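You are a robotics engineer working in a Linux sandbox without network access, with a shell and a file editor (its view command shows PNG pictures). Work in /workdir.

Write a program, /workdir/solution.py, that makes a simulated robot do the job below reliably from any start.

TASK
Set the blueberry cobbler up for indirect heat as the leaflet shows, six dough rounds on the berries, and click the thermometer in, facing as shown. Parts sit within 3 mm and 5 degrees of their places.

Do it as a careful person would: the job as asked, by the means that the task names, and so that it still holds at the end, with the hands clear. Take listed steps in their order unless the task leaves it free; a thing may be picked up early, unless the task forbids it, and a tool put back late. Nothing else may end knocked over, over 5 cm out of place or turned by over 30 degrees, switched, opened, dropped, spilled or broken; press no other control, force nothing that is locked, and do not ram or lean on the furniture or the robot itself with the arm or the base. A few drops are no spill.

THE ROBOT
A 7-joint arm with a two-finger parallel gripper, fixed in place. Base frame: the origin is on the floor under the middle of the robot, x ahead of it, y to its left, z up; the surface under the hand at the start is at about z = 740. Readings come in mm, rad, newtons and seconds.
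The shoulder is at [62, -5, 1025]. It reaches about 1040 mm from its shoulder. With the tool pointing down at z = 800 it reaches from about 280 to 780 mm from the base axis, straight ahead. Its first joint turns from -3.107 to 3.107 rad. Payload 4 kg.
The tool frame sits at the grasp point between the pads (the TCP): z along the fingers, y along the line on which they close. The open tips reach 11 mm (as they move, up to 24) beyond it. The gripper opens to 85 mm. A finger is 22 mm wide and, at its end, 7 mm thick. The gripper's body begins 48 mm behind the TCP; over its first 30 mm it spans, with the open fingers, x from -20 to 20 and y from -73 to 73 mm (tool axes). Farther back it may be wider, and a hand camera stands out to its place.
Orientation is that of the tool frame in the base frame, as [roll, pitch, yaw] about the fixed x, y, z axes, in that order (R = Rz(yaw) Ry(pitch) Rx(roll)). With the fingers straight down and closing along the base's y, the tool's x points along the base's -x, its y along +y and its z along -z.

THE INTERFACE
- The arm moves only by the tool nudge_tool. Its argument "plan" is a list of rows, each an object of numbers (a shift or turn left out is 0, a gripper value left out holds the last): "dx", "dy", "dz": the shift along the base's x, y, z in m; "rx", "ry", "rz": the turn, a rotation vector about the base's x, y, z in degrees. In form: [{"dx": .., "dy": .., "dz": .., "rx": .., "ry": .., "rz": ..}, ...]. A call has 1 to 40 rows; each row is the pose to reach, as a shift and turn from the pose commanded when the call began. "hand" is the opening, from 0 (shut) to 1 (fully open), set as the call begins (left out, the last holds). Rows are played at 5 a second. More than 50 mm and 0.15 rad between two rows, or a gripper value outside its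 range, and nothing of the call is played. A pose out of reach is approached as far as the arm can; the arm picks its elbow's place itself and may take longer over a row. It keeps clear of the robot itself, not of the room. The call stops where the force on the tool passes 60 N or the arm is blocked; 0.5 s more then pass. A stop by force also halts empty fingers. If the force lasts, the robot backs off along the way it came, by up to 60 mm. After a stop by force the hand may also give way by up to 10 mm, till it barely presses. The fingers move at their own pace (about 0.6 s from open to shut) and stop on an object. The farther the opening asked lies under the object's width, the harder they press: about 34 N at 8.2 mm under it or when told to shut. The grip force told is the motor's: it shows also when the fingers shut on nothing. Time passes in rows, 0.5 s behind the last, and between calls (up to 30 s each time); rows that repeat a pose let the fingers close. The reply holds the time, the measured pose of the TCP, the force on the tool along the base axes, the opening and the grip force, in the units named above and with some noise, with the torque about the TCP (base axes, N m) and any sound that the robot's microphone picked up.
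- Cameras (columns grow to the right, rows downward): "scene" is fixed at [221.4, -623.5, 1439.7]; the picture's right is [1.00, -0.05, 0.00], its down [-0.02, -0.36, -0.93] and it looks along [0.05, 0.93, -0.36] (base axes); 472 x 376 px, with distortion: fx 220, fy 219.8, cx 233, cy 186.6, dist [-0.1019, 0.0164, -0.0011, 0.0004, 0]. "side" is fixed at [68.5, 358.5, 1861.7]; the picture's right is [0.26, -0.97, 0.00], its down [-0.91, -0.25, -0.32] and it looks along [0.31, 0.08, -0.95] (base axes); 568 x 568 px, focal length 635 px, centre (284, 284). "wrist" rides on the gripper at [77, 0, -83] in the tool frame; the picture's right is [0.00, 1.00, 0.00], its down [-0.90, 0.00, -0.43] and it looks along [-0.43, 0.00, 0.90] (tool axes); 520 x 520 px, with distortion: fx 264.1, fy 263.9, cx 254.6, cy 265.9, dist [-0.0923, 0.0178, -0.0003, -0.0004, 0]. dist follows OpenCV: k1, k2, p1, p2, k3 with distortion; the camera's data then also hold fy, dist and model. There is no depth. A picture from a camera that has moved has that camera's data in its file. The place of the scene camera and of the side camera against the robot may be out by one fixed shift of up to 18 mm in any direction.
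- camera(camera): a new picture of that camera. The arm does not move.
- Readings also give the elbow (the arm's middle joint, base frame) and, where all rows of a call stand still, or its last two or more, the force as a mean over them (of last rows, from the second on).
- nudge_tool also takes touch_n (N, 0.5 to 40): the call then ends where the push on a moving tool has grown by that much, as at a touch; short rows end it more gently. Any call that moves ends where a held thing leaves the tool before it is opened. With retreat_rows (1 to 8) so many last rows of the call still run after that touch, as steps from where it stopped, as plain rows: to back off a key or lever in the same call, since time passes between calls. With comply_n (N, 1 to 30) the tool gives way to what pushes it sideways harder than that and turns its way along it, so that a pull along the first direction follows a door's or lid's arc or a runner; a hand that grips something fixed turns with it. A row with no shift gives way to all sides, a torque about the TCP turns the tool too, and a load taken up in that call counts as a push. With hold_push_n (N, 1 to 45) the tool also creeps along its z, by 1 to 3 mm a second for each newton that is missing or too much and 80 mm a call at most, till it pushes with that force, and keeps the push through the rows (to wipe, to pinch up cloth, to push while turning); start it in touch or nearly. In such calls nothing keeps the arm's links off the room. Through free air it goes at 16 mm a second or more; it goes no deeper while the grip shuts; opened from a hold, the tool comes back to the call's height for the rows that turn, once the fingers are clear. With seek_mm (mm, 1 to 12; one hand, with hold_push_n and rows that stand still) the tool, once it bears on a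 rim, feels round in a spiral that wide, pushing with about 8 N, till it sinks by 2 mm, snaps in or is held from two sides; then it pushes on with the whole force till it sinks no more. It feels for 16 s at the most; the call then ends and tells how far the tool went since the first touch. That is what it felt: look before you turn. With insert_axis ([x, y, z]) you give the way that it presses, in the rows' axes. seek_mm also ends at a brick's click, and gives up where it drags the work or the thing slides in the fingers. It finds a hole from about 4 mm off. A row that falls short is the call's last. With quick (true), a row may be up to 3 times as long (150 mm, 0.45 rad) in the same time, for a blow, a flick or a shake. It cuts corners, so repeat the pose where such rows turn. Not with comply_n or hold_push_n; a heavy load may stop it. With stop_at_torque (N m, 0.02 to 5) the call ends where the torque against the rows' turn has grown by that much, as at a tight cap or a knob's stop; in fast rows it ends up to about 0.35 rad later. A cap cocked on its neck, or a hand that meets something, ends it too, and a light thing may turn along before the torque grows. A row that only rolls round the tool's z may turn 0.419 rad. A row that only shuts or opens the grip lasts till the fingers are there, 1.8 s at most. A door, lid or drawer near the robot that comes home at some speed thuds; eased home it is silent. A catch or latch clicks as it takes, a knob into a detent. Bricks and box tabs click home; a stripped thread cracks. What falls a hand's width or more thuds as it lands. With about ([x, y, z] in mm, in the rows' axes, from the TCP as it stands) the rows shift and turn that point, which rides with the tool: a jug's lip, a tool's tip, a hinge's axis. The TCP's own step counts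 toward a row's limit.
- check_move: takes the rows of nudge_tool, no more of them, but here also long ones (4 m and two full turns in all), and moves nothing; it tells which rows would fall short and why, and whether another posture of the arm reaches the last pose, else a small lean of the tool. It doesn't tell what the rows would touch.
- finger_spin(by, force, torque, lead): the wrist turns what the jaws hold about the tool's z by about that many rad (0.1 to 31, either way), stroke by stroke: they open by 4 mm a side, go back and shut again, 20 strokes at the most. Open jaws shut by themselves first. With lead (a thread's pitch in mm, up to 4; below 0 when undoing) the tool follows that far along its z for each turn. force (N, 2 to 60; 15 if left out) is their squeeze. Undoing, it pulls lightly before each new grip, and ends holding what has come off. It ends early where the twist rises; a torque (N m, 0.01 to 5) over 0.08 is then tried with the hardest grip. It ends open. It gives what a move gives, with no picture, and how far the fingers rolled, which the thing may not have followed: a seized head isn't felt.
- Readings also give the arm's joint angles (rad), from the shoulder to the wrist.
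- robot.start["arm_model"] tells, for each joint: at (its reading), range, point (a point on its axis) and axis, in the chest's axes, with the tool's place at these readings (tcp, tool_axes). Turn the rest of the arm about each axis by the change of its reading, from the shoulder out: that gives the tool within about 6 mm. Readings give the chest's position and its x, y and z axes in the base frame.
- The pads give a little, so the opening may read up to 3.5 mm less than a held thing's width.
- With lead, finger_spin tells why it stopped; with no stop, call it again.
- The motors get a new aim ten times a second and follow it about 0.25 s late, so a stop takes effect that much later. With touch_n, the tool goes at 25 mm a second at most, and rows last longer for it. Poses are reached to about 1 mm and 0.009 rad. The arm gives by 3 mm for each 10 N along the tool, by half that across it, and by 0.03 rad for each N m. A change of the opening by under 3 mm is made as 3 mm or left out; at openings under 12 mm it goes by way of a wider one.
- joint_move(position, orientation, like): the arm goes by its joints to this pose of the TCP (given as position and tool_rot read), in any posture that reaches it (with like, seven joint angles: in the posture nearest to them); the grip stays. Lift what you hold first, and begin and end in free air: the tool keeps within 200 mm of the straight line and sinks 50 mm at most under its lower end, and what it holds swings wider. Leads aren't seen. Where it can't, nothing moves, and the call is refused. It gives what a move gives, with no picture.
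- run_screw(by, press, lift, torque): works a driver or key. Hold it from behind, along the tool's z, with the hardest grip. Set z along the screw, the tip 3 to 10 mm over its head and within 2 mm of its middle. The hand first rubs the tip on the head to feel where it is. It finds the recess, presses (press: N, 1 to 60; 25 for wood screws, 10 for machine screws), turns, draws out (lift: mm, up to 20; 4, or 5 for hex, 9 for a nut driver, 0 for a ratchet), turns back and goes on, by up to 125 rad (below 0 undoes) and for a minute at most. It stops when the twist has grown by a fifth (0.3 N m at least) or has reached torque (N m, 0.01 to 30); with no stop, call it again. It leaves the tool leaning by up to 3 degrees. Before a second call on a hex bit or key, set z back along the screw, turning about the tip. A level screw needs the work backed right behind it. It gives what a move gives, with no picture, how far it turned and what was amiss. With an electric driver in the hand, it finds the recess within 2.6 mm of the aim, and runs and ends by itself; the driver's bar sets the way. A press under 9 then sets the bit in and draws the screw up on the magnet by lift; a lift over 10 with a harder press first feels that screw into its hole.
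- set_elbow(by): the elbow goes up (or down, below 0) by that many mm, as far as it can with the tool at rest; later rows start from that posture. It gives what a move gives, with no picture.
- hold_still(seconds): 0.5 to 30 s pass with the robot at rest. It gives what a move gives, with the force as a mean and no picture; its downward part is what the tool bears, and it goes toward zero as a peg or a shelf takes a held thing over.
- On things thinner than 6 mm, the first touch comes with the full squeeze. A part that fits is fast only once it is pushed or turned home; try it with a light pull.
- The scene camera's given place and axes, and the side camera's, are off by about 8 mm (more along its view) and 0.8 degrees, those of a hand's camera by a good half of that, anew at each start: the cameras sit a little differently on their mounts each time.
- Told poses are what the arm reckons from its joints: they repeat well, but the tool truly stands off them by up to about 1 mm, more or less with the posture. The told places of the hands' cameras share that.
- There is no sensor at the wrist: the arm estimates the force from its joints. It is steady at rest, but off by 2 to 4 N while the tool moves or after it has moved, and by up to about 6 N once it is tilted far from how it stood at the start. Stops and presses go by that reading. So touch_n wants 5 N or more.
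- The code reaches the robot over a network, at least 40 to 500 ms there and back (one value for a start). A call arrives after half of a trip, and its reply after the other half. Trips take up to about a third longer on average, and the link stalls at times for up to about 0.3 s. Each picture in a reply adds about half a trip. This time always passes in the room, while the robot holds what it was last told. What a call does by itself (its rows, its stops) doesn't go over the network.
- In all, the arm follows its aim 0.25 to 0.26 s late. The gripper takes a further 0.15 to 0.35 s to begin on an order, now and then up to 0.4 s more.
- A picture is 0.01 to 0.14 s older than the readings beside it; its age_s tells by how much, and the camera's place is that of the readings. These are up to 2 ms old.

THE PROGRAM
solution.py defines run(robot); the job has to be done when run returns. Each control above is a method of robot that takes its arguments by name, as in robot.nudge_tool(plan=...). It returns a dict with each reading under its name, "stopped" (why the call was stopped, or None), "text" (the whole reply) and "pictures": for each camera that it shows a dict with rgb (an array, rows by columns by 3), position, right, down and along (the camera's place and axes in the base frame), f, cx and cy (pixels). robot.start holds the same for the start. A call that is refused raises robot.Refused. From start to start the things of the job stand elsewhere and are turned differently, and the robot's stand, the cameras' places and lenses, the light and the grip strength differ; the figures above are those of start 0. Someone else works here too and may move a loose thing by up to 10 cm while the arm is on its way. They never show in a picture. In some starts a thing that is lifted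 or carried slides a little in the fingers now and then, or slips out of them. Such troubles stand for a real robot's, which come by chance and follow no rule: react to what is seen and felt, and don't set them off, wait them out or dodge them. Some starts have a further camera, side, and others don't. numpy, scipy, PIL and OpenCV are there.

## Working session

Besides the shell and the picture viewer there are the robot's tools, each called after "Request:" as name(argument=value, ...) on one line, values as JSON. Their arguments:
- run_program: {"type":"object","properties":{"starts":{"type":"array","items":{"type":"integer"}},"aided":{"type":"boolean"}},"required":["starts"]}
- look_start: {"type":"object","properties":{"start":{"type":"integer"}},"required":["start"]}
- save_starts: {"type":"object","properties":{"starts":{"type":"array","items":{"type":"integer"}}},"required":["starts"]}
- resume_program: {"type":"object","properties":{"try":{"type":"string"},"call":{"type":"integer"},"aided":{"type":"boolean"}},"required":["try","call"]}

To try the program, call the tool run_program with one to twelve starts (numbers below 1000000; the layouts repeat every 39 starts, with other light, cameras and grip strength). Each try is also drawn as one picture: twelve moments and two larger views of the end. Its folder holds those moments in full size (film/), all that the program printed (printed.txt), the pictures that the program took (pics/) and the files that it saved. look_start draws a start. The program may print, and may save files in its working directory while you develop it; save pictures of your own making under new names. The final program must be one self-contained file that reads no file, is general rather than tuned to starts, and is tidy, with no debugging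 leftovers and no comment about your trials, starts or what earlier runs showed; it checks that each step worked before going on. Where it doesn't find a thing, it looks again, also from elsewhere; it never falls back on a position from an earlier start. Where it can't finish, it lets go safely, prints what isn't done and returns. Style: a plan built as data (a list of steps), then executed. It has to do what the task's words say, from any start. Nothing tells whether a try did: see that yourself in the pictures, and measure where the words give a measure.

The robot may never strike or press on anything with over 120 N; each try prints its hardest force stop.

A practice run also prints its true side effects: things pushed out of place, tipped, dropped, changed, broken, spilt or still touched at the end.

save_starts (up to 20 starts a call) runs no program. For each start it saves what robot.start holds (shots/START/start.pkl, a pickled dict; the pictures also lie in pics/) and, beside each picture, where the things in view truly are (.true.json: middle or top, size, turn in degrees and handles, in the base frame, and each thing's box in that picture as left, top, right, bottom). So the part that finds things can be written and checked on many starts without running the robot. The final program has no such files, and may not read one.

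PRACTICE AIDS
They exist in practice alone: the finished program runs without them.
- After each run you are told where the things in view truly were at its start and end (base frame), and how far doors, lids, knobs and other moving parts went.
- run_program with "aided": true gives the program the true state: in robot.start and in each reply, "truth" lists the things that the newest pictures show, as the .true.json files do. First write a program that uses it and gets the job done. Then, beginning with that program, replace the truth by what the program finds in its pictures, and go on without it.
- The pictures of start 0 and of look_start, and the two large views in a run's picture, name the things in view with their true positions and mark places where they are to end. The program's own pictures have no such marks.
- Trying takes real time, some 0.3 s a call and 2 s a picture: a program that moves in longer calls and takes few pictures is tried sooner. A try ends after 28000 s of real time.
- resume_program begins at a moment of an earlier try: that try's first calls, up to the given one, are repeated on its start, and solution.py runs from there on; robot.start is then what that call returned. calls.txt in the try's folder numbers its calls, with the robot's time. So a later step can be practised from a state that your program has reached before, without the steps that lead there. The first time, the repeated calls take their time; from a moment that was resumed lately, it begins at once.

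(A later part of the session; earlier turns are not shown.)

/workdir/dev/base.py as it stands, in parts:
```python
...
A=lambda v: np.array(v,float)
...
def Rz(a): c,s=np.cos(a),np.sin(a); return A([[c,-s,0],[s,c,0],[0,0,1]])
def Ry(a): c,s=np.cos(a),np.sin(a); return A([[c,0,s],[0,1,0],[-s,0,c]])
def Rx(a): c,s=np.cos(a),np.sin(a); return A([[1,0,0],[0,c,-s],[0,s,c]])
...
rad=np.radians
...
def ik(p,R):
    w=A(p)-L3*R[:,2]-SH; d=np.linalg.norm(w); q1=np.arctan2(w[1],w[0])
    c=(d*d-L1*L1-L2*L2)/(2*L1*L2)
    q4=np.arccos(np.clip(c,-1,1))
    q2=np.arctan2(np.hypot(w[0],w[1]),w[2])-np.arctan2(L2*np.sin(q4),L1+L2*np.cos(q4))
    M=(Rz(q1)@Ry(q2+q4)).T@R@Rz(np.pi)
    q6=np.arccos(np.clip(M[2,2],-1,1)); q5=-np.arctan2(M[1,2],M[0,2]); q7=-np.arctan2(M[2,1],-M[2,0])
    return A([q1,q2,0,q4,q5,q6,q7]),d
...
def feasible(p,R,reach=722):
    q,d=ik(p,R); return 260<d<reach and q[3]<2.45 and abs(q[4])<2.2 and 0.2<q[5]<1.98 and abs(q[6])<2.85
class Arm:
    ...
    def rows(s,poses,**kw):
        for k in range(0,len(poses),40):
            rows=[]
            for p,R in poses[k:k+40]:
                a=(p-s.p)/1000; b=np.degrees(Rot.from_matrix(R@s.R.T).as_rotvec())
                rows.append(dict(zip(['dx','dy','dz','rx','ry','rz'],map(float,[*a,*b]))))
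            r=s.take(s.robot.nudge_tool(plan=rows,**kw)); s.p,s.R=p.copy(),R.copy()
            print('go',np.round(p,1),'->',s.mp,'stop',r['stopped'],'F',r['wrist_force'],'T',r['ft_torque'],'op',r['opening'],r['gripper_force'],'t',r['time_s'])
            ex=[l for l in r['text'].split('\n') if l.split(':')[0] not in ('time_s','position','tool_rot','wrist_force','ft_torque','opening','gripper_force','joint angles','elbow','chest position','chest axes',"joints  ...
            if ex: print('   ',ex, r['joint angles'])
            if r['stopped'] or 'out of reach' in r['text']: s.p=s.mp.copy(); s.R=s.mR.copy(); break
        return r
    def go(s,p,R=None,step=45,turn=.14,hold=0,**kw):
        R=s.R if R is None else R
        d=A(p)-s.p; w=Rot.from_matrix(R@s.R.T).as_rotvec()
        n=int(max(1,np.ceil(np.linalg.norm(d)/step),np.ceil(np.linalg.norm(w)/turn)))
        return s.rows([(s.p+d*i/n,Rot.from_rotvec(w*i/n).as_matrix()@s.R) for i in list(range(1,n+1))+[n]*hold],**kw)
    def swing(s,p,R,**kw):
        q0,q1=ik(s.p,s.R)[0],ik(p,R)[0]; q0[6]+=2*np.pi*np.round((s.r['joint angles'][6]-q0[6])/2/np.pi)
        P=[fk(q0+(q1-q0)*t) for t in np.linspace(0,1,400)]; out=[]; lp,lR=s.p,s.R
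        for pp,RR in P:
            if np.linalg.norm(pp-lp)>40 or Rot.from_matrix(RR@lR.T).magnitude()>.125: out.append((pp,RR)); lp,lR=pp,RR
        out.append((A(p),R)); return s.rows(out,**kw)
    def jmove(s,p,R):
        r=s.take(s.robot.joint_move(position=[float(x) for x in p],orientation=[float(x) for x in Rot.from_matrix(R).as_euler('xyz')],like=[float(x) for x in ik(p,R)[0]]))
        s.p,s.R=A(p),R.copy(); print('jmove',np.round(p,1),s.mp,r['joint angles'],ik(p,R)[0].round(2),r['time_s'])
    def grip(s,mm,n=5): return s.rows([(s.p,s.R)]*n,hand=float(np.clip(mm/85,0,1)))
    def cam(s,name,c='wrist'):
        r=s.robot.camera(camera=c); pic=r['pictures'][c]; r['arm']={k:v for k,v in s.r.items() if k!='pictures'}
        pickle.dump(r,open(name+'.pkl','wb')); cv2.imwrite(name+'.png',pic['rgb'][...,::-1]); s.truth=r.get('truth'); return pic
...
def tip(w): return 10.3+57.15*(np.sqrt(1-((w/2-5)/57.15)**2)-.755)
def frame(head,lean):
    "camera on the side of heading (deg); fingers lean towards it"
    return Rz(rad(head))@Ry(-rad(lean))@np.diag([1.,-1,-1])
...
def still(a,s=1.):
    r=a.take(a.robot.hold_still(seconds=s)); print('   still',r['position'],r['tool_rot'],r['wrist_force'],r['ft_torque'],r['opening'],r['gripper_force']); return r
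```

```bash
cd /workdir/runs/007_start15; head -48 printed.txt | cut -c1-190 | grep -v "mean force"; python3 -c "
from PIL import Image
W=Image.new('RGB',(1560,1040))
for i,n in enumerate(['shield_0','shield_2','shield_4','trivet_0','trivet_2','trivet_4']):
    W.paste(Image.open(n+'.png'),(i%3*520,i//3*520))
W.save('/workdir/dev/v2.png')
"
```

```text
shield (array([-0.50617364,  1.18419671,  0.        ,  0.7848541 ,  0.36724113,
        1.05565776, -1.31559572]), np.float64(680.4403940602666))
go [ 645.  -434.9  900. ] -> [ 644.7 -434.8  900.1] stop None F [0.6, -1.0, 0.0] T [-0.15, 0.09, -0.16] op 30.2 0.1 t 3.8
go [ 645.  -434.9  810.7] -> [ 644.7 -434.2  810.2] stop None F [-0.5, -1.0, 0.7] T [0.0, -0.08, 0.06] op 30.2 0.1 t 5.7
go [ 645.  -434.9  770.7] -> [ 645.1 -434.9  769.9] stop None F [-0.4, 0.1, 1.6] T [-0.1, -0.03, 0.02] op 30.2 0.0 t 7.3
   still [645.1, -434.9, 770.1] [3.14, -0.346, -1.658] [-0.6, 0.2, 1.7] [-0.12, -0.05, 0.03] 30.2 0.1
go [ 645.  -434.9  770.7] -> [ 645.3 -434.5  770.7] stop None F [0.0, 0.4, 2.3] T [-0.3, -0.11, -0.07] op 2.9 31.0 t 12.0
   still [645.3, -434.5, 770.7] [3.14, -0.346, -1.66] [0.1, 0.1, 2.4] [-0.26, -0.11, -0.07] 2.9 31.7
   TRUTH shield_s1 heat shield [723.0, -450.0, 750.0] -95.0 0 [740.0, 760.0]
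go [ 645.  -434.9  780.7] -> [ 644.9 -433.8  779.7] stop None F [-0.6, 0.2, -1.5] T [0.0, 0.03, 0.18] op 3.2 31.4 t 15.8
   TRUTH None heat shield [723.0, -451.0, 752.0] -95.0 1 [740.0, 764.0]
go [ 645.  -434.9  840.7] -> [ 644.7 -435.   840.5] stop None F [-0.2, 0.1, -0.7] T [-0.11, 0.17, 0.03] op 4.0 32.4 t 17.7
   still [644.9, -434.9, 840.1] [3.14, -0.346, -1.658] [-0.2, 0.1, -0.5] [-0.09, 0.18, 0.03] 4.0 32.7
   TRUTH shield_s2 heat shield [712.0, -455.0, 779.0] -100.0 22 [740.0, 819.0]
(array([-1.0620992 ,  0.9751499 ,  0.        ,  1.21056465, -0.42218342,
        0.83717126,  1.36345732]), np.float64(607.5329281165419))
go [ 645.  -434.9  838.7] -> [ 644.8 -434.9  838.5] stop None F [0.2, 0.0, 0.1] T [-0.17, 0.07, 0.1] op 4.0 31.7 t 21.6
go [ 460.5 -524.8  838.7] -> [ 460.3 -525.   838.5] stop None F [0.9, -1.4, -1.4] T [-0.05, 0.06, 0.05] op 3.2 31.5 t 25.2
   TRUTH None heat shield [479.0, -453.0, 786.0] -8.0 14 [757.0, 815.0]
go [ 460.5 -524.8  789.7] -> [ 460.6 -524.5  807.6] stop stopped in row 6: the held thing left the tool; the commanded pose is now the measured one F [0.0, -0.9, 1.7] T [-0.01, 0.01, -0.06] 
    ['stopped in row 6: the held thing left the tool; the commanded pose is now the measured one'] [-1.415, 1.105, -0.819, 1.18, 0.531, 0.897, 0.759]
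   still [460.7, -524.7, 807.6] [-3.142, -0.347, 0.033] [0.3, -1.0, 1.2] [-0.01, 0.0, -0.05] 0.0 26.3
   TRUTH None heat shield [477.0, -449.0, 772.0] -6.0 2 [757.0, 787.0]
go [ 460.6 -524.5  807.6] -> [ 460.7 -524.7  807.6] stop None F [0.1, -1.0, 0.8] T [-0.02, -0.04, -0.01] op 15.8 0.1 t 32.7
   TRUTH None heat shield [477.0, -449.0, 772.0] -6.0 2 [757.0, 787.0]
go [ 460.5 -524.8  858.7] -> [ 460.8 -525.7  859.6] stop None F [-0.2, -0.6, -0.3] T [0.01, -0.09, -0.02] op 15.8 0.1 t 34.4
   TRUTH shield_s5 heat shield [477.0, -449.0, 772.0] -6.0 2 [757.0, 787.0]
trivet (array([-1.60649544,  0.73895283,  0.        ,  1.74189027, -0.        ,
        0.66074955, -0.27846015]), np.float64(480.43804492631614))
go [  43. -476.  900.] -> [  43.1 -476.   900.2] stop None F [1.4, -0.7, 1.8] T [-0.33, 0.13, -0.08] op 68.8 0.1 t 38.9
go [  43.  -476.   818.2] -> [  43.  -477.3  818.6] stop None F [0.4, -0.5, 0.6] T [-0.18, 0.21, 0.03] op 68.8 0.0 t 40.8
go [  43.  -476.   778.2] -> [  43.5 -476.8  780.8] stop None F [-0.8, 1.7, 6.8] T [-0.08, -0.2, -0.14] op 68.8 0.6 t 42.4
   still [43.5, -476.8, 780.8] [3.141, -0.002, -1.885] [-0.6, 1.9, 6.8] [-0.12, -0.19, -0.15] 68.8 0.8
go [  43.  -476.   778.2] -> [  44.2 -478.2  782.6] stop None F [1.7, 0.2, 8.6] T [-0.39, -0.42, 0.11] op 47.9 35.5 t 47.2
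   still [44.1, -478.2, 782.5] [-3.14, -0.007, -1.883] [2.1, 0.3, 10.0] [-0.07, 0.05, -0.06] 47.9 35.9
   TRUTH trivet_s1 wire trivet [45.0, -477.0, 755.0] -18.0 0 [740.0, 770.0]
go [  43.  -476.   788.2] -> [  42.7 -476.4  788.1] stop None F [0.5, -0.3, -1.6] T [-0.31, 0.0, -0.11] op 47.9 35.6 t 50.9
   TRUTH None wire trivet [43.0, -475.0, 761.0] -18.0 0 [746.0, 777.0]
go [  43.  -476.   848.2] -> [  42.6 -476.1  847.3] stop None F [-0.2, -0.7, -1.0] T [-0.18, -0.01, -0.09] op 47.9 35.0 t 53.6
   still [42.7, -476.1, 847.6] [3.14, -0.003, -1.883] [0.0, -0.7, -1.0] [-0.19, 0.01, -0.1] 47.9 35.8
   TRUTH trivet_s2 wire trivet [43.0, -475.0, 820.0] -18.0 0 [805.0, 835.0]
(array([-0.83177686,  0.93048333,  0.        ,  1.20617894, -0.        ,
        1.00493038, -0.70411288]), np.float64(608.4250018069424))
go [  43.  -476.   848.2] -> [  42.7 -476.1  847.6] stop None F [0.0, -0.7, -1.0] T [-0.19, 0.01, -0.09] op 47.9 34.7 t 57.5
```

View /workdir/dev/v2.png

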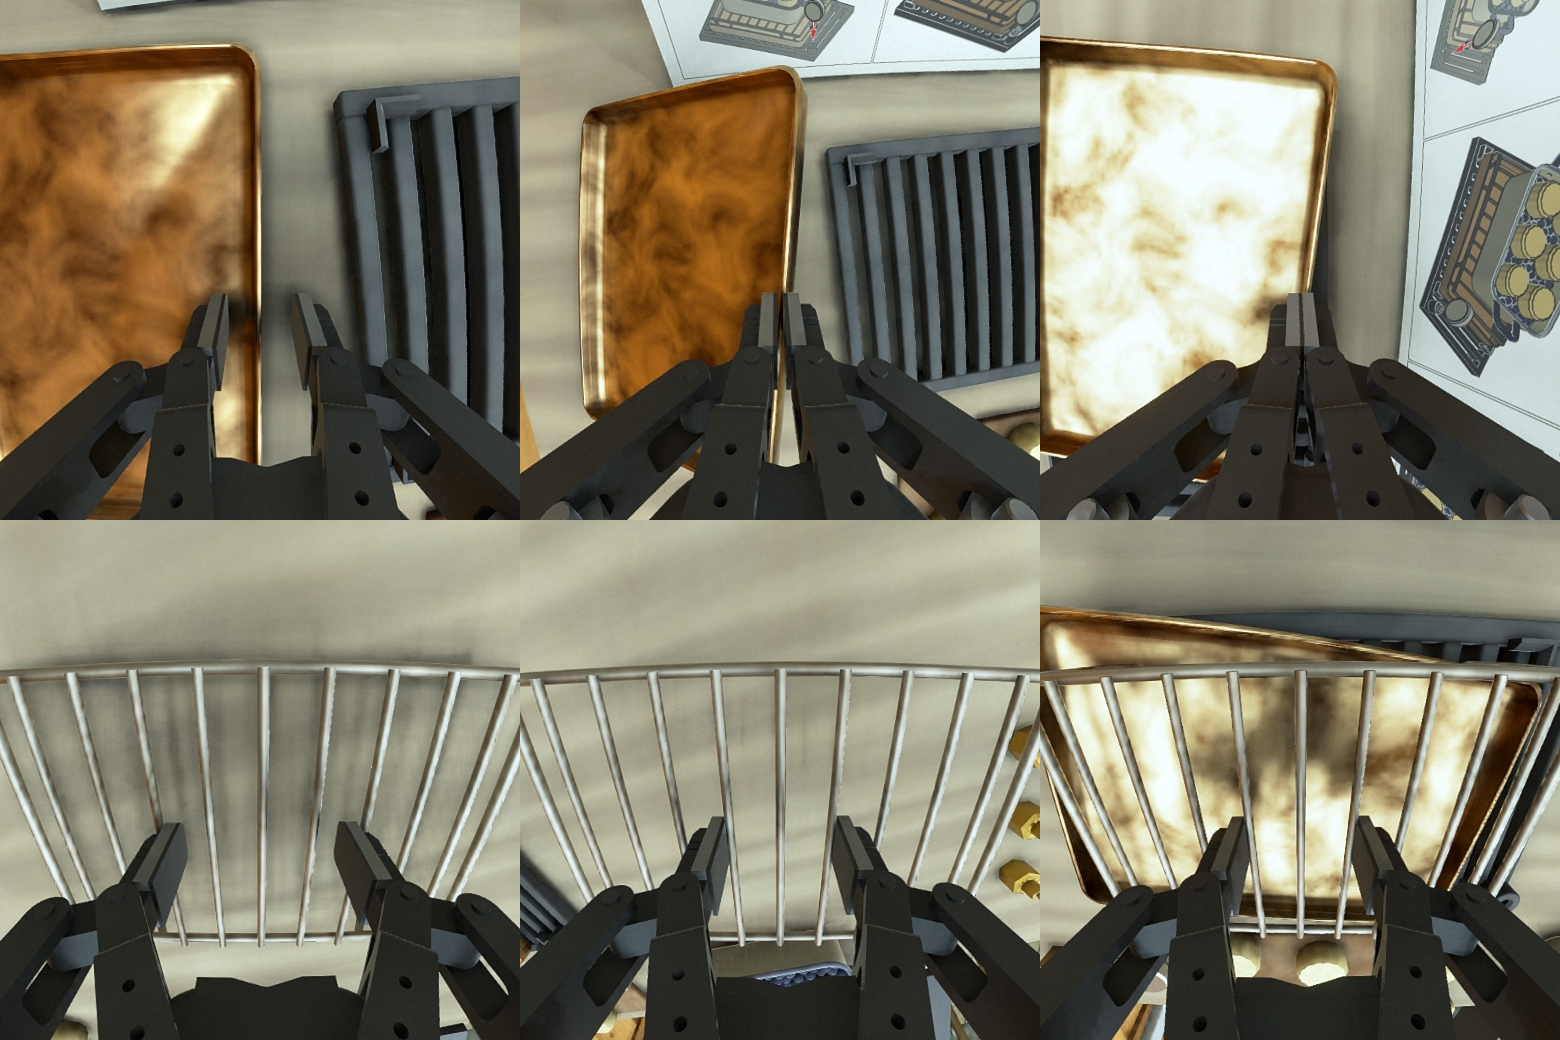

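```bash
cd /workdir; sed -i "s/            print('go',np.round(p,1)/            if not getattr(s,'quiet',0) or r['stopped']: print('go',np.round(p,1)/; s/'chest position','chest axes',\"joints/'mean force','chest position','chest axes',\"joints/" dev/base.py
cat dev/base.py > solution.py; cat >> solution.py <<'E'
def get(a,name):
    for c in ('side','wrist','scene'):
        r=a.robot.camera(camera=c); L=[t for t in r['truth'] if name in t['name']]
        if L: return L[0]
def run(robot):
    a=Arm(robot); a.quiet=1
    R=frame(-90,0); a.swing(A([250,-400,900]),R)
    for w in (85,68,56,46,25,0):
        a.go([195,-400,780],hand=w/85,hold=3); r=a.go([195,-400,742],step=2,touch_n=5); r=still(a); print('TIP',w,r['opening'],round(r['position'][2]-740,1),round(tip(r['opening']),1))
    a.go([195,-400,900])
    def test(name,local,head,lean,w,lifts,zlow,back=0,roll=0):
        t=get(a,name); c=A([*t['centre'][:2],740]); yaw=t['yaw']
        R=Rz(rad(yaw+head))@Rx(rad(roll))@Ry(-rad(lean))@np.diag([1.,-1,-1]); p=c+Rz(rad(yaw))@A([*local,zlow+11*np.sin(rad(lean))])-R[:,2]*tip(3)
        print('TEST',name,local,head,lean,zlow,roll,ik(p,R)[1].round(),t['centre'],yaw)
        a.swing(A([*p[:2],850]),R,hand=w/85); a.go(p+[0,0,30]); a.go(p,step=15,hold=1); still(a,.5)
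        a.grip(0,7); still(a,.5)
        for h in lifts:
            a.go(p+[0,0,h],step=10,hold=1); t=get(a,name); print('   lift',h,t['centre'],t['yaw'],'tilt',t['tilt'],t['foot_top_z'],a.r['opening'],a.r['wrist_force'],a.r['ft_torque'])
        a.cam(f'{name}_{lean}_{zlow}_{roll}'); still(a,3); t=get(a,name); print('   later',t['centre'],t['yaw'],'tilt',t['tilt'],t['foot_top_z'])
        a.go(p,step=10,hold=1); a.grip(w); a.go(p+[0,0,70])
    test('shield',[0,-78.5],0,0,25,[20,50,90],3)
    test('shield',[0,-78.5],0,20,25,[20,50,90],3)
    test('shield',[0,-78.5],0,35,25,[20,50,90],3)
    test('shield',[-113.5,0],90,0,25,[20,50,90],3)
    a.go(a.p+[0,0,80])
    test('dish',[0,62],180,0,25,[20,50,90],30)
E
```

```text
(no output)
```

Request:
run_program(starts=[7], aided=true)

```text
start 7: the program ran to its end; ended at 158 s after 116 calls; force stops 0; side effects: none; picture: runs/008_start7/film.png
truly, at the start (base frame, mm): iron baking grate middle [385.0, -430.0, 757.0], turned -180.0 degrees; heat shield middle [653.0, -387.0, 750.0], turned -89.0 degrees; wire trivet middle [40.0, -568.0, 755.0], turned 59.0 degrees; blueberry dish middle [56.0, -242.0, 766.0], turned 178.0 degrees; dough round middle [458.0, -185.0, 758.0], turned -151.0 degrees; dough round middle [764.0, -229.0, 750.0], turned -87.0 degrees; dough round middle [300.0, -179.0, 756.0], turned 105.0 degrees; dough round middle [498.0, -285.0, 758.0], turned -149.0 degrees; dough round middle [406.0, -286.0, 758.0], turned -87.0 degrees; dough round middle [312.0, -255.0, 758.0], turned -63.0 degrees; grate thermometer middle [573.0, -197.0, 748.0], turned -174.0 degrees; floured board middle [405.0, -249.0, 744.0], turned -179.0 degrees; wooden block middle [635.0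, -225.0, 751.0], turned -180.0 degrees
truly, at the end (base frame, mm): iron baking grate middle [385.0, -430.0, 757.0], turned -180.0 degrees; heat shield middle [673.0, -390.0, 750.0], turned -91.0 degrees; wire trivet middle [40.0, -568.0, 755.0], turned 59.0 degrees; blueberry dish middle [55.0, -241.0, 766.0], turned 178.0 degrees; dough round middle [458.0, -185.0, 758.0], turned -151.0 degrees; dough round middle [764.0, -229.0, 750.0], turned -87.0 degrees; dough round middle [300.0, -179.0, 756.0], turned 105.0 degrees; dough round middle [498.0, -285.0, 758.0], turned -149.0 degrees; dough round middle [406.0, -286.0, 758.0], turned -87.0 degrees; dough round middle [312.0, -255.0, 758.0], turned -63.0 degrees; grate thermometer middle [573.0, -197.0, 748.0], turned -174.0 degrees; gas valve middle [-200.0, -295.0, 764.0], turned 180.0 degrees; gas valve middle [-200.0, -365.0, 764.0], turned -163.0 degrees; gas valve middle [-200.0, -435.0, 764.0], turned -146.0 degrees; sealing washer middle [-285.0, -307.0, 762.0], turned -180.0 degrees; sealing washer middle [-285.0, -365.0, 762.0], turned -180.0 degrees
 0.3, -0.9] [0.11, 0.42, -0.21]
   lift 90 [654.0, -387.0, 836.0] -89.0 tilt 2 [824.0, 849.0] 3.2 [5.2, 2.8, -2.0] [-0.37, 1.01, -0.39]
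   still [575.6, -380.4, 859.2] [3.135, -0.349, -1.546] [5.1, 2.7, -2.1] [-0.36, 1.01, -0.39] 3.2 28.9
   later [654.0, -387.0, 836.0] -89.0 tilt 2 [824.0, 849.0]
TEST shield [0, -78.5] 0 35 3 0 557.0 [663.0, -386.0, 750.0] -89.0
   still [584.9, -373.8, 769.9] [3.138, -0.609, -1.553] [3.5, 0.2, 4.1] [0.2, 0.5, -0.23] 24.8 0.0
   still [584.4, -373.9, 770.3] [3.138, -0.609, -1.553] [3.1, 2.9, 4.2] [-0.07, 0.68, -0.45] 2.9 29.0
   lift 20 [663.0, -387.0, 767.0] -90.0 tilt 2 [755.0, 779.0] 3.2 [2.2, 0.5, -1.9] [0.18, 0.56, -0.22]
   lift 50 [662.0, -388.0, 796.0] -90.0 tilt 1 [784.0, 809.0] 3.2 [2.7, 1.1, -2.0] [0.16, 0.57, -0.22]
   lift 90 [663.0, -387.0, 837.0] -90.0 tilt 1 [825.0, 850.0] 3.2 [3.6, 1.2, -0.7] [0.23, 0.66, -0.34]
   still [584.5, -373.9, 859.3] [3.135, -0.611, -1.552] [3.6, 1.2, -0.7] [0.23, 0.66, -0.34] 3.2 28.3
   later [663.0, -387.0, 837.0] -90.0 tilt 2 [825.0, 849.0]
TEST shield [-113.5, 0] 90 0 3 0 675.0 [672.0, -389.0, 750.0] -91.0
   still [674.8, -275.7, 767.8] [3.136, 0.0, -0.014] [3.9, -1.5, 3.3] [0.13, 0.52, 0.06] 25.2 0.3
   still [675.0, -274.8, 768.1] [3.138, 0.0, -0.017] [1.8, 2.2, 4.8] [-0.06, 0.33, -0.05] 3.2 28.5
   lift 20 [673.0, -389.0, 766.0] -91.0 tilt 2 [753.0, 779.0] 3.2 [1.7, 0.5, -1.7] [0.18, 0.38, 0.06]
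   lift 50 [672.0, -389.0, 797.0] -91.0 tilt 1 [785.0, 809.0] 3.2 [3.0, -0.1, -1.7] [0.14, 0.52, 0.03]
   lift 90 [672.0, -389.0, 837.0] -91.0 tilt 1 [825.0, 849.0] 3.2 [2.6, 1.1, -2.4] [0.01, 0.28, 0.03]
   still [673.8, -275.6, 857.3] [3.135, 0.0, -0.014] [2.6, 1.0, -2.1] [0.03, 0.27, 0.04] 3.2 28.1
   later [672.0, -389.0, 837.0] -91.0 tilt 1 [824.0, 849.0]
TEST dish [0, 62] 180 0 30 0 314.0 [56.0, -242.0, 766.0] 178.0
   still [54.7, -304.1, 797.8] [3.141, -0.002, -0.03] [2.8, 1.9, 15.2] [0.28, 0.42, 0.06] 25.2 1.9
   still [54.7, -304.7, 798.3] [-3.137, 0.002, -0.03] [2.6, 1.3, 15.9] [0.38, 0.57, 0.11] 5.8 31.5
   lift 20 [56.0, -244.0, 773.0] 178.0 tilt 8 [738.0, 808.0] 3.6 [0.9, 2.5, -0.5] [0.33, 0.05, -0.11]
   lift 50 [56.0, -247.0, 800.0] 178.0 tilt 12 [760.0, 839.0] 3.6 [2.6, 2.7, -3.6] [-0.55, 0.34, -0.05]
   lift 90 [56.0, -253.0, 827.0] 178.0 tilt 22 [778.0, 877.0] 5.0 [2.3, 1.6, -6.8] [-0.4, 0.36, -0.05]
   still [54.7, -304.1, 884.2] [3.135, -0.003, -0.031] [2.2, 1.5, -6.9] [-0.39, 0.36, -0.06] 5.0 31.3
   later [56.0, -253.0, 827.0] 178.0 tilt 22 [778.0, 877.0]
```

```bash
cd /workdir/runs/008_start7; grep -v "stopped\|^go" printed.txt | head -26 | cut -c1-150; grep -m2 stopped printed.txt | cut -c1-300
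```

```text
   still [195.7, -399.5, 767.7] [-3.138, 0.0, -1.575] [0.3, 3.4, 2.9] [-0.34, 0.16, 0.04] 85.3 0.5
TIP 85 85.3 27.7 10.1
   still [194.2, -400.6, 767.5] [-3.138, 0.0, -1.575] [3.6, 2.4, 1.3] [-0.21, 0.47, 0.03] 68.4 0.1
TIP 68 68.4 27.5 16.3
   still [195.3, -400.5, 759.8] [-3.138, 0.0, -1.575] [2.1, 2.5, 3.1] [-0.44, 0.35, 0.06] 56.5 0.4
TIP 56 56.5 19.8 19.4
   still [194.7, -399.5, 761.7] [-3.138, 0.0, -1.575] [2.6, 2.3, 1.4] [-0.28, 0.34, 0.09] 46.4 0.2
TIP 46 46.4 21.7 21.3
   still [195.3, -399.8, 764.2] [-3.138, 0.0, -1.575] [0.4, 1.3, 0.6] [-0.22, 0.03, 0.14] 25.6 0.2
TIP 25 25.6 24.2 23.8
   still [194.5, -400.3, 764.0] [-3.138, 0.0, -1.575] [2.3, 0.7, 2.2] [-0.25, 0.38, 0.04] 0.0 26.4
TIP 0 0.0 24.0 24.1
TEST shield [0, -78.5] 0 0 3 0 647.0 [653.0, -387.0, 750.0] -89.0
   still [574.9, -388.6, 767.9] [-3.141, 0.002, -1.552] [2.6, 1.3, 2.8] [-0.05, 0.22, 0.0] 25.2 0.9
   still [574.0, -389.3, 768.1] [3.141, 0.002, -1.555] [1.7, 2.8, 4.5] [-0.3, 0.51, -0.05] 2.9 29.2
   lift 20 [653.0, -387.0, 767.0] -89.0 tilt 1 [755.0, 778.0] 2.9 [1.2, 0.5, -0.9] [0.13, 0.32, -0.13]
   lift 50 [653.0, -386.0, 797.0] -89.0 tilt 1 [785.0, 809.0] 2.9 [1.9, 0.6, -1.8] [-0.16, 0.4, -0.17]
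   lift 90 [653.0, -386.0, 837.0] -89.0 tilt 1 [825.0, 849.0] 2.9 [1.5, 1.6, -1.3] [-0.13, 0.41, -0.05]
   still [574.7, -388.4, 857.0] [3.137, 0.004, -1.552] [1.7, 1.8, -1.3] [-0.16, 0.44, -0.04] 3.2 28.3
   later [653.0, -386.0, 837.0] -89.0 tilt 1 [825.0, 849.0]
TEST shield [0, -78.5] 0 20 3 0 583.0 [654.0, -387.0, 750.0] -89.0
   still [576.1, -380.3, 770.0] [3.14, -0.351, -1.548] [3.6, 0.6, 4.2] [0.04, 0.36, -0.07] 25.2 0.4
   still [574.9, -380.5, 770.6] [3.14, -0.351, -1.55] [2.4, 1.4, 7.4] [0.04, 0.57, -0.13] 2.9 28.3
   lift 20 [654.0, -387.0, 766.0] -89.0 tilt 1 [754.0, 778.0] 3.2 [1.7, 2.1, -1.8] [-0.21, 0.49, -0.18]
   lift 50 [653.0, -387.0, 797.0] -89.0 tilt 2 [785.0, 809.0] 3.2 [1.9, 0.3, -0.9] [0.11, 0.42, -0.21]
   lift 90 [654.0, -387.0, 836.0] -89.0 tilt 2 [824.0, 849.0] 3.2 [5.2, 2.8, -2.0] [-0.37, 1.01, -0.39]
go [ 195. -400.  742.] -> [ 195.6 -399.5  767.6] stop stopped in row 9: the force on the tool changed by as much as was asked; the commanded pose now lies on the row's line, as far along as the tool got F [0.4, 3.3, 2.9] T [-0.33, 0.19, 0.03] op 85.3 0.2 t 7.4
    ["stopped in row 9: the force on the tool changed by as much as was asked; the commanded pose now lies on the row's line, as far along as the tool got"] [-1.168, 0.686, 0.119, 1.943, -0.157, 0.522, -0.18]
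```

```bash
cd /workdir
cd runs/008_start7; ls pics | tail -12; python3 -c "
from PIL import Image
import glob
W=Image.new('RGB',(1600,800))
W.paste(Image.open('dish_0_30_0.png').resize((800,800),Image.LANCZOS),(0,0))
f=sorted(glob.glob('pics/*side.png'))[-1]
W.paste(Image.open(f).crop((100,100,350,350)).resize((800,800),Image.LANCZOS),(800,0))
W.save('/workdir/dev/v2.png')
"
```

```text
119_side.json
119_side.png
128_side.json
128_side.png
131_side.json
131_side.png
133_side.json
133_side.png
134_wrist.json
134_wrist.png
136_side.json
136_side.png
```

View /workdir/dev/v2.png

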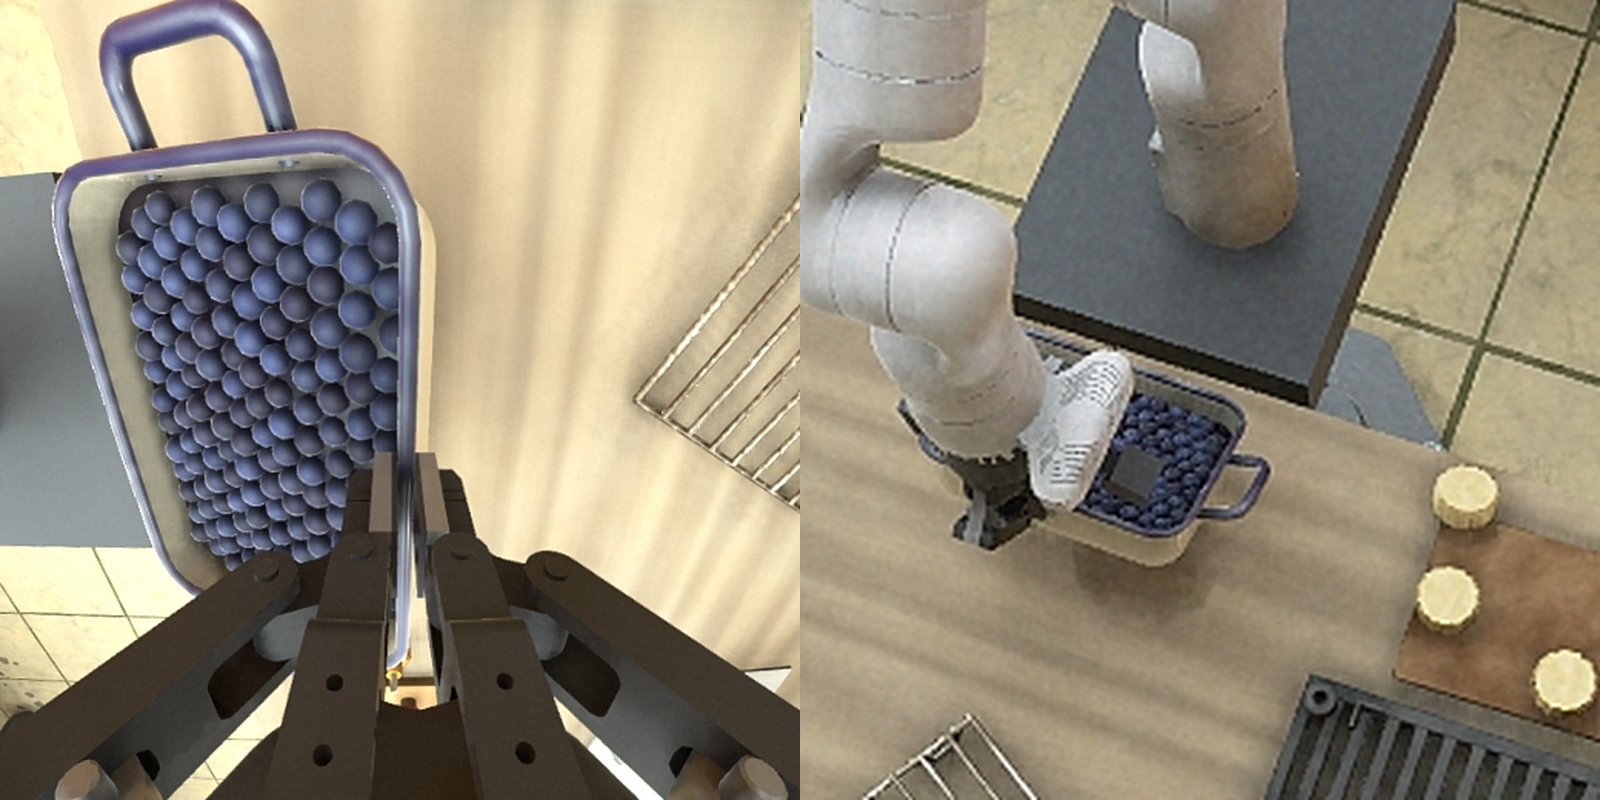

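```bash
cd /workdir; cat >> dev/base.py <<'E'
def get(a,name):
    for c in ('side','wrist','scene'):
        r=a.robot.camera(camera=c); L=[t for t in r['truth'] if name in t['name']]
        if L: return L[0]
E
cat dev/base.py > solution.py; cat >> solution.py <<'E'
def run(robot):
    a=Arm(robot); a.quiet=1
    a.jmove(A([450,-100,950]),frame(-90,0))
    def test(tag,name,opts,lean,roll,w,wh):
        t=get(a,name); c=A([*t['centre'][:2],740]); yaw=t['yaw']; best=None
        for local,head in opts:
            R=Rz(rad(yaw+head))@Rx(rad(roll))@Ry(-rad(lean))@np.diag([1.,-1,-1]); p=c+Rz(rad(yaw))@A(local)-R[:,2]*tip(wh)
            q=ik(p,R)[0]
            if feasible(p,R) and (best is None or abs(q[6])<best[0]): best=abs(q[6]),p,R
        _,p,R=best
        print('TEST',tag,t['centre'],yaw)
        hi=p-R[:,2]*50
        a.swing(A([*hi[:2],900]),R,hand=w/85); a.go(hi); a.go(p,step=10,hold=1); still(a,.5); a.cam(tag+'_0')
        a.grip(0,7); still(a,.5)
        for d in [(0,0,30),(0,0,70),(0,0,100),(100,50,100),(0,0,100),(0,0,70)]:
            a.go(p+d,step=20,hold=1); t=get(a,name); print('   at',d,A(t['centre'])-d,t['yaw'],'tilt',t['tilt'],a.r['opening'],a.r['wrist_force'],a.r['ft_torque'])
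        a.cam(tag); still(a,8); t=get(a,name); print('   later',A(t['centre'])-d,t['yaw'],'tilt',t['tilt'])
        a.go(p+[0,0,1],step=10,hold=1); a.grip(w); a.go(hi); a.go(A([*hi[:2],900]))
    test('A','dish',[([0,60,34.5],180),([0,-60,34.5],0)],0,8,25,4)
    test('C','dish',[([108,0,37],90),([-108,0,37],-90)],0,8,56,36)
    test('D','dish',[([100.5,0,20],180),([-100.5,0,20],0)],10,0,75,57)
    test('A2','dish',[([0,60,34.5],180),([0,-60,34.5],0)],0,8,25,4)
E
```

```text
(no output)
```

Request:
run_program(starts=[20,4], aided=true)

```text
start 20: the program ran to its end; ended at 154 s after 109 calls; force stops 0; side effects: none; picture: runs/009_start20/film.png
truly, at the start (base frame, mm): iron baking grate middle [640.0, 135.0, 757.0], turned -92.0 degrees; heat shield middle [659.0, 434.0, 750.0], turned -80.0 degrees; wire trivet middle [721.0, -280.0, 755.0], turned -87.0 degrees; blueberry dish middle [442.0, -196.0, 766.0], turned -89.0 degrees; dough round middle [395.0, 301.0, 756.0], turned 126.0 degrees; dough round middle [490.0, 92.0, 758.0], turned 67.0 degrees; dough round middle [461.0, -16.0, 750.0], turned 58.0 degrees; dough round middle [403.0, 479.0, 750.0], turned 31.0 degrees; dough round middle [487.0, 257.0, 758.0], turned -64.0 degrees; dough round middle [672.0, -91.0, 750.0], turned -92.0 degrees; grate thermometer middle [485.0, 524.0, 748.0], turned -83.0 degrees; floured board middle [447.0, 173.0, 744.0], turned -95.0 degrees; wooden block middle [425.0, 385.0, 751.0], turned -90.0 degrees
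truly, at the end (base frame, mm): iron baking grate middle [640.0, 135.0, 757.0], turned -92.0 degrees; heat shield middle [659.0, 434.0, 750.0], turned -80.0 degrees; wire trivet middle [725.0, -280.0, 755.0], turned -89.0 degrees; blueberry dish middle [505.0, -265.0, 766.0], turned -100.0 degrees; dough round middle [395.0, 301.0, 756.0], turned 126.0 degrees; dough round middle [490.0, 92.0, 758.0], turned 67.0 degrees; dough round middle [461.0, -16.0, 750.0], turned 58.0 degrees; dough round middle [403.0, 479.0, 750.0], turned 31.0 degrees; dough round middle [487.0, 257.0, 758.0], turned -64.0 degrees; dough round middle [672.0, -91.0, 750.0], turned -92.0 degrees; grate thermometer middle [485.0, 524.0, 748.0], turned -83.0 degrees; gas valve middle [495.0, -450.0, 764.0], turned -90.0 degrees; gas valve middle [565.0, -450.0, 764.0], turned -73.0 degrees; gas valve middle [635.0, -450.0, 764.0], turned -56.0 degrees; sealing washer middle [507.0, -535.0, 762.0], turned -90.0 degrees; sealing washer middle [565.0, -535.0, 762.0], turned -90.0 degrees
39, -0.35]
   at (0, 0, 70) [ 503. -256.  733.] -94.0 tilt 27 29.6 [-0.2, -2.1, 6.5] [0.79, 0.1, -0.05]
   still [495.4, -343.0, 873.3] [-2.982, 0.002, 0.012] [-0.2, -2.1, 6.2] [0.77, 0.1, -0.06] 29.6 40.6
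   later [ 503. -256.  733.] -94.0 tilt 27
TEST D [494.0, -234.0, 766.0] -90.0
   still [493.6, -130.2, 778.9] [-3.14, -0.171, -1.567] [-0.6, -0.1, 0.8] [0.15, 0.07, -0.09] 75.2 0.0
   still [493.7, -130.0, 778.8] [-3.135, -0.171, -1.574] [0.0, 1.7, 0.4] [-0.03, 0.1, -0.24] 59.2 40.8
   at (0, 0, 30) [ 494. -233.  750.] -90.0 tilt 10 58.8 [-1.5, 1.6, -5.9] [0.03, -0.07, -0.32]
   at (0, 0, 70) [ 494. -227.  728.] -90.0 tilt 25 57.5 [-0.8, 1.4, -3.8] [-0.2, -0.03, -0.5]
go [ 494.  -130.2  879. ] -> [ 493.7 -129.4  879. ] stop stopped in row 3: the held thing left the tool; the commanded pose is now the measured one F [-0.2, 0.4, 0.4] T [0.05, 0.13, -0.11] op 0.0 31.7 t 97.6
    ['stopped in row 3: the held thing left the tool; the commanded pose is now the measured one'] [-0.019, 0.511, 0.22, 1.794, 0.094, 0.812, -1.422]
   at (0, 0, 100) [ 502. -256.  666.] -93.0 tilt 0 0.0 [-0.2, 0.4, 0.4] [0.05, 0.13, -0.11]
   at (100, 50, 100) [ 402. -306.  666.] -93.0 tilt 0 0.0 [1.1, -0.9, 0.0] [0.11, 0.26, -0.06]
   at (0, 0, 100) [ 502. -256.  666.] -93.0 tilt 0 0.0 [-1.5, 1.3, 1.0] [0.01, -0.05, -0.03]
   at (0, 0, 70) [ 502. -256.  696.] -93.0 tilt 0 0.0 [-0.7, 1.3, -1.5] [-0.14, 0.0, 0.0]
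   still [493.7, -130.1, 848.8] [3.14, -0.179, -1.567] [-0.8, 1.3, -1.5] [-0.14, -0.01, 0.0] 0.0 31.0
   later [ 502. -256.  696.] -93.0 tilt 0
TEST A2 [506.0, -265.0, 766.0] -100.0
   still [443.4, -253.2, 798.4] [-3.002, 0.004, -1.743] [2.3, 1.6, 2.4] [-0.27, 0.46, -0.09] 25.2 0.0
   still [443.4, -253.4, 798.8] [-2.993, 0.006, -1.745] [1.3, 1.1, 0.5] [-0.48, 0.15, -0.12] 3.6 37.4
   at (0, 0, 30) [ 505. -265.  761.] -100.0 tilt 4 3.6 [-1.0, 0.0, -6.2] [0.0, 0.37, -0.2]
   at (0, 0, 70) [ 505. -265.  762.] -100.0 tilt 4 3.6 [-0.2, -0.1, -5.1] [0.05, 0.54, -0.23]
   at (0, 0, 100) [ 504. -265.  761.] -100.0 tilt 4 3.6 [2.3, 0.7, -6.6] [0.06, 0.83, -0.33]
   at (100, 50, 100) [ 505. -265.  762.] -100.0 tilt 4 3.6 [0.4, 1.0, -6.6] [-0.11, 0.49, -0.08]
   at (0, 0, 100) [ 505. -265.  762.] -100.0 tilt 4 3.6 [1.6, 1.3, -5.7] [-0.13, 0.71, -0.21]
   at (0, 0, 70) [ 505. -266.  761.] -100.0 tilt 4 3.6 [-0.9, 1.1, -5.9] [-0.12, 0.34, 0.06]
   still [443.3, -253.9, 867.8] [-3.007, 0.0, -1.745] [-1.0, 1.1, -5.9] [-0.11, 0.33, 0.06] 3.6 37.6
   later [ 505. -266.  761.] -100.0 tilt 4

start 4: the program ran to its end; ended at 159 s after 109 calls; force stops 0; side effects: none; picture: runs/009_start4/film.png
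truly, at the start (base frame, mm): iron baking grate middle [691.0, 158.0, 757.0], turned -91.0 degrees; heat shield middle [659.0, 466.0, 750.0], turned 96.0 degrees; wire trivet middle [792.0, -160.0, 755.0], turned -102.0 degrees; blueberry dish middle [488.0, -134.0, 766.0], turned -94.0 degrees; dough round middle [451.0, 314.0, 758.0], turned 25.0 degrees; dough round middle [425.0, 232.0, 757.0], turned 168.0 degrees; dough round middle [438.0, 86.0, 757.0], turned 72.0 degrees; dough round middle [511.0, 71.0, 754.0], turned 156.0 degrees; dough round middle [530.0, 205.0, 758.0], turned 2.0 degrees; dough round middle [443.0, 160.0, 758.0], turned 16.0 degrees; grate thermometer middle [456.0, 552.0, 748.0], turned -92.0 degrees; wooden block middle [475.0, 435.0, 751.0], turned -90.0 degrees
truly, at the end (base frame, mm): iron baking grate middle [691.0, 158.0, 757.0], turned -91.0 degrees; heat shield middle [659.0, 466.0, 750.0], turned 96.0 degrees; wire trivet middle [792.0, -160.0, 755.0], turned -102.0 degrees; blueberry dish middle [491.0, -177.0, 766.0], turned -93.0 degrees; dough round middle [451.0, 314.0, 758.0], turned 25.0 degrees; dough round middle [425.0, 232.0, 757.0], turned 168.0 degrees; dough round middle [438.0, 86.0, 757.0], turned 72.0 degrees; dough round middle [511.0, 71.0, 754.0], turned 156.0 degrees; dough round middle [530.0, 205.0, 758.0], turned 2.0 degrees; dough round middle [443.0, 160.0, 758.0], turned 16.0 degrees; grate thermometer middle [456.0, 552.0, 748.0], turned -92.0 degrees; gas valve middle [545.0, -400.0, 764.0], turned -90.0 degrees; gas valve middle [615.0, -400.0, 764.0], turned -73.0 degrees; sealing washer middle [557.0, -485.0, 762.0], turned -90.0 degrees; gas valve middle [685.0, -400.0, 764.0],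 turned -56.0 degrees; sealing washer middle [615.0, -485.0, 762.0], turned -90.0 degrees
0, 0, 70) [ 490. -149.  696.] -94.0 tilt 0 23.7 [0.9, 3.0, 1.1] [-0.48, -0.08, -0.21]
   at (0, 0, 100) [ 490. -149.  666.] -94.0 tilt 0 0.0 [-0.3, 1.1, 0.4] [0.06, 0.06, -0.09]
   at (100, 50, 100) [ 390. -199.  666.] -94.0 tilt 0 0.0 [-1.0, 0.2, 1.0] [-0.21, -0.18, -0.18]
   at (0, 0, 100) [ 490. -149.  666.] -94.0 tilt 0 0.0 [0.0, 1.3, -0.6] [-0.02, 0.04, -0.07]
   at (0, 0, 70) [ 490. -149.  696.] -94.0 tilt 0 0.0 [0.7, 1.7, 1.0] [-0.23, 0.13, -0.03]
   still [479.8, -244.2, 869.7] [-3.002, 0.002, -0.066] [0.8, 1.7, 1.1] [-0.24, 0.13, -0.02] 0.0 26.2
   later [ 490. -149.  696.] -94.0 tilt 0
TEST D [489.0, -158.0, 766.0] -95.0
   still [497.8, -54.0, 779.4] [3.142, -0.173, -1.66] [0.7, 1.8, 0.3] [-0.18, 0.18, -0.19] 75.3 0.0
   still [497.5, -54.3, 779.0] [-3.138, -0.173, -1.66] [0.4, 2.0, 0.1] [-0.35, -0.1, -0.21] 59.1 33.5
   at (0, 0, 30) [ 489. -156.  750.] -95.0 tilt 10 58.8 [-1.1, 0.2, -4.9] [0.21, -0.23, -0.39]
   at (0, 0, 70) [ 489. -150.  728.] -95.0 tilt 25 57.6 [0.5, 3.5, -3.0] [-0.31, 0.16, -0.22]
   at (0, 0, 100) [ 491. -143.  710.] -94.0 tilt 37 54.9 [0.9, 0.7, -1.0] [0.29, 0.21, -0.27]
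   at (100, 50, 100) [ 491. -144.  710.] -94.0 tilt 37 54.9 [0.1, 1.3, -1.7] [-0.07, 0.14, -0.21]
   at (0, 0, 100) [ 491. -145.  710.] -94.0 tilt 36 54.3 [1.2, 3.7, -2.0] [-0.33, -0.02, -0.02]
   at (0, 0, 70) [ 491. -159.  728.] -93.0 tilt 25 54.3 [0.6, 1.1, -0.5] [0.04, -0.12, 0.01]
   still [497.5, -54.0, 848.9] [-3.138, -0.175, -1.66] [0.6, 0.9, -0.7] [0.0, -0.1, -0.01] 54.3 32.5
   later [ 491. -160.  728.] -93.0 tilt 25
TEST A2 [490.0, -176.0, 766.0] -93.0
   still [426.8, -172.4, 798.8] [-3.004, -0.002, -1.621] [0.2, 2.7, 2.0] [-0.29, 0.08, -0.24] 25.2 0.1
   still [426.4, -172.5, 798.8] [-2.995, 0.0, -1.623] [-0.9, 2.7, 2.7] [-0.45, -0.17, -0.32] 3.6 30.9
   at (0, 0, 30) [ 488. -176.  757.] -93.0 tilt 8 4.5 [1.3, 0.0, -7.2] [0.1, 0.57, -0.09]
   at (0, 0, 70) [ 487. -175.  754.] -93.0 tilt 11 4.8 [0.1, 0.4, -7.3] [-0.05, 0.37, -0.24]
   at (0, 0, 100) [ 486. -176.  755.] -93.0 tilt 11 4.8 [0.3, 1.7, -5.9] [-0.14, 0.39, -0.34]
   at (100, 50, 100) [ 487. -175.  754.] -93.0 tilt 11 4.8 [-1.6, 2.1, -7.1] [-0.34, 0.1, -0.11]
   at (0, 0, 100) [ 487. -176.  754.] -93.0 tilt 11 5.1 [0.7, 2.1, -5.6] [-0.2, 0.5, -0.1]
   at (0, 0, 70) [ 486. -176.  754.] -93.0 tilt 11 5.1 [0.0, 1.8, -6.0] [-0.13, 0.25, -0.19]
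   still [426.1, -173.0, 868.3] [-3.0, 0.002, -1.623] [-0.1, 1.8, -6.1] [-0.15, 0.24, -0.19] 5.1 32.1
   later [ 486. -176.  754.] -93.0 tilt 11
```

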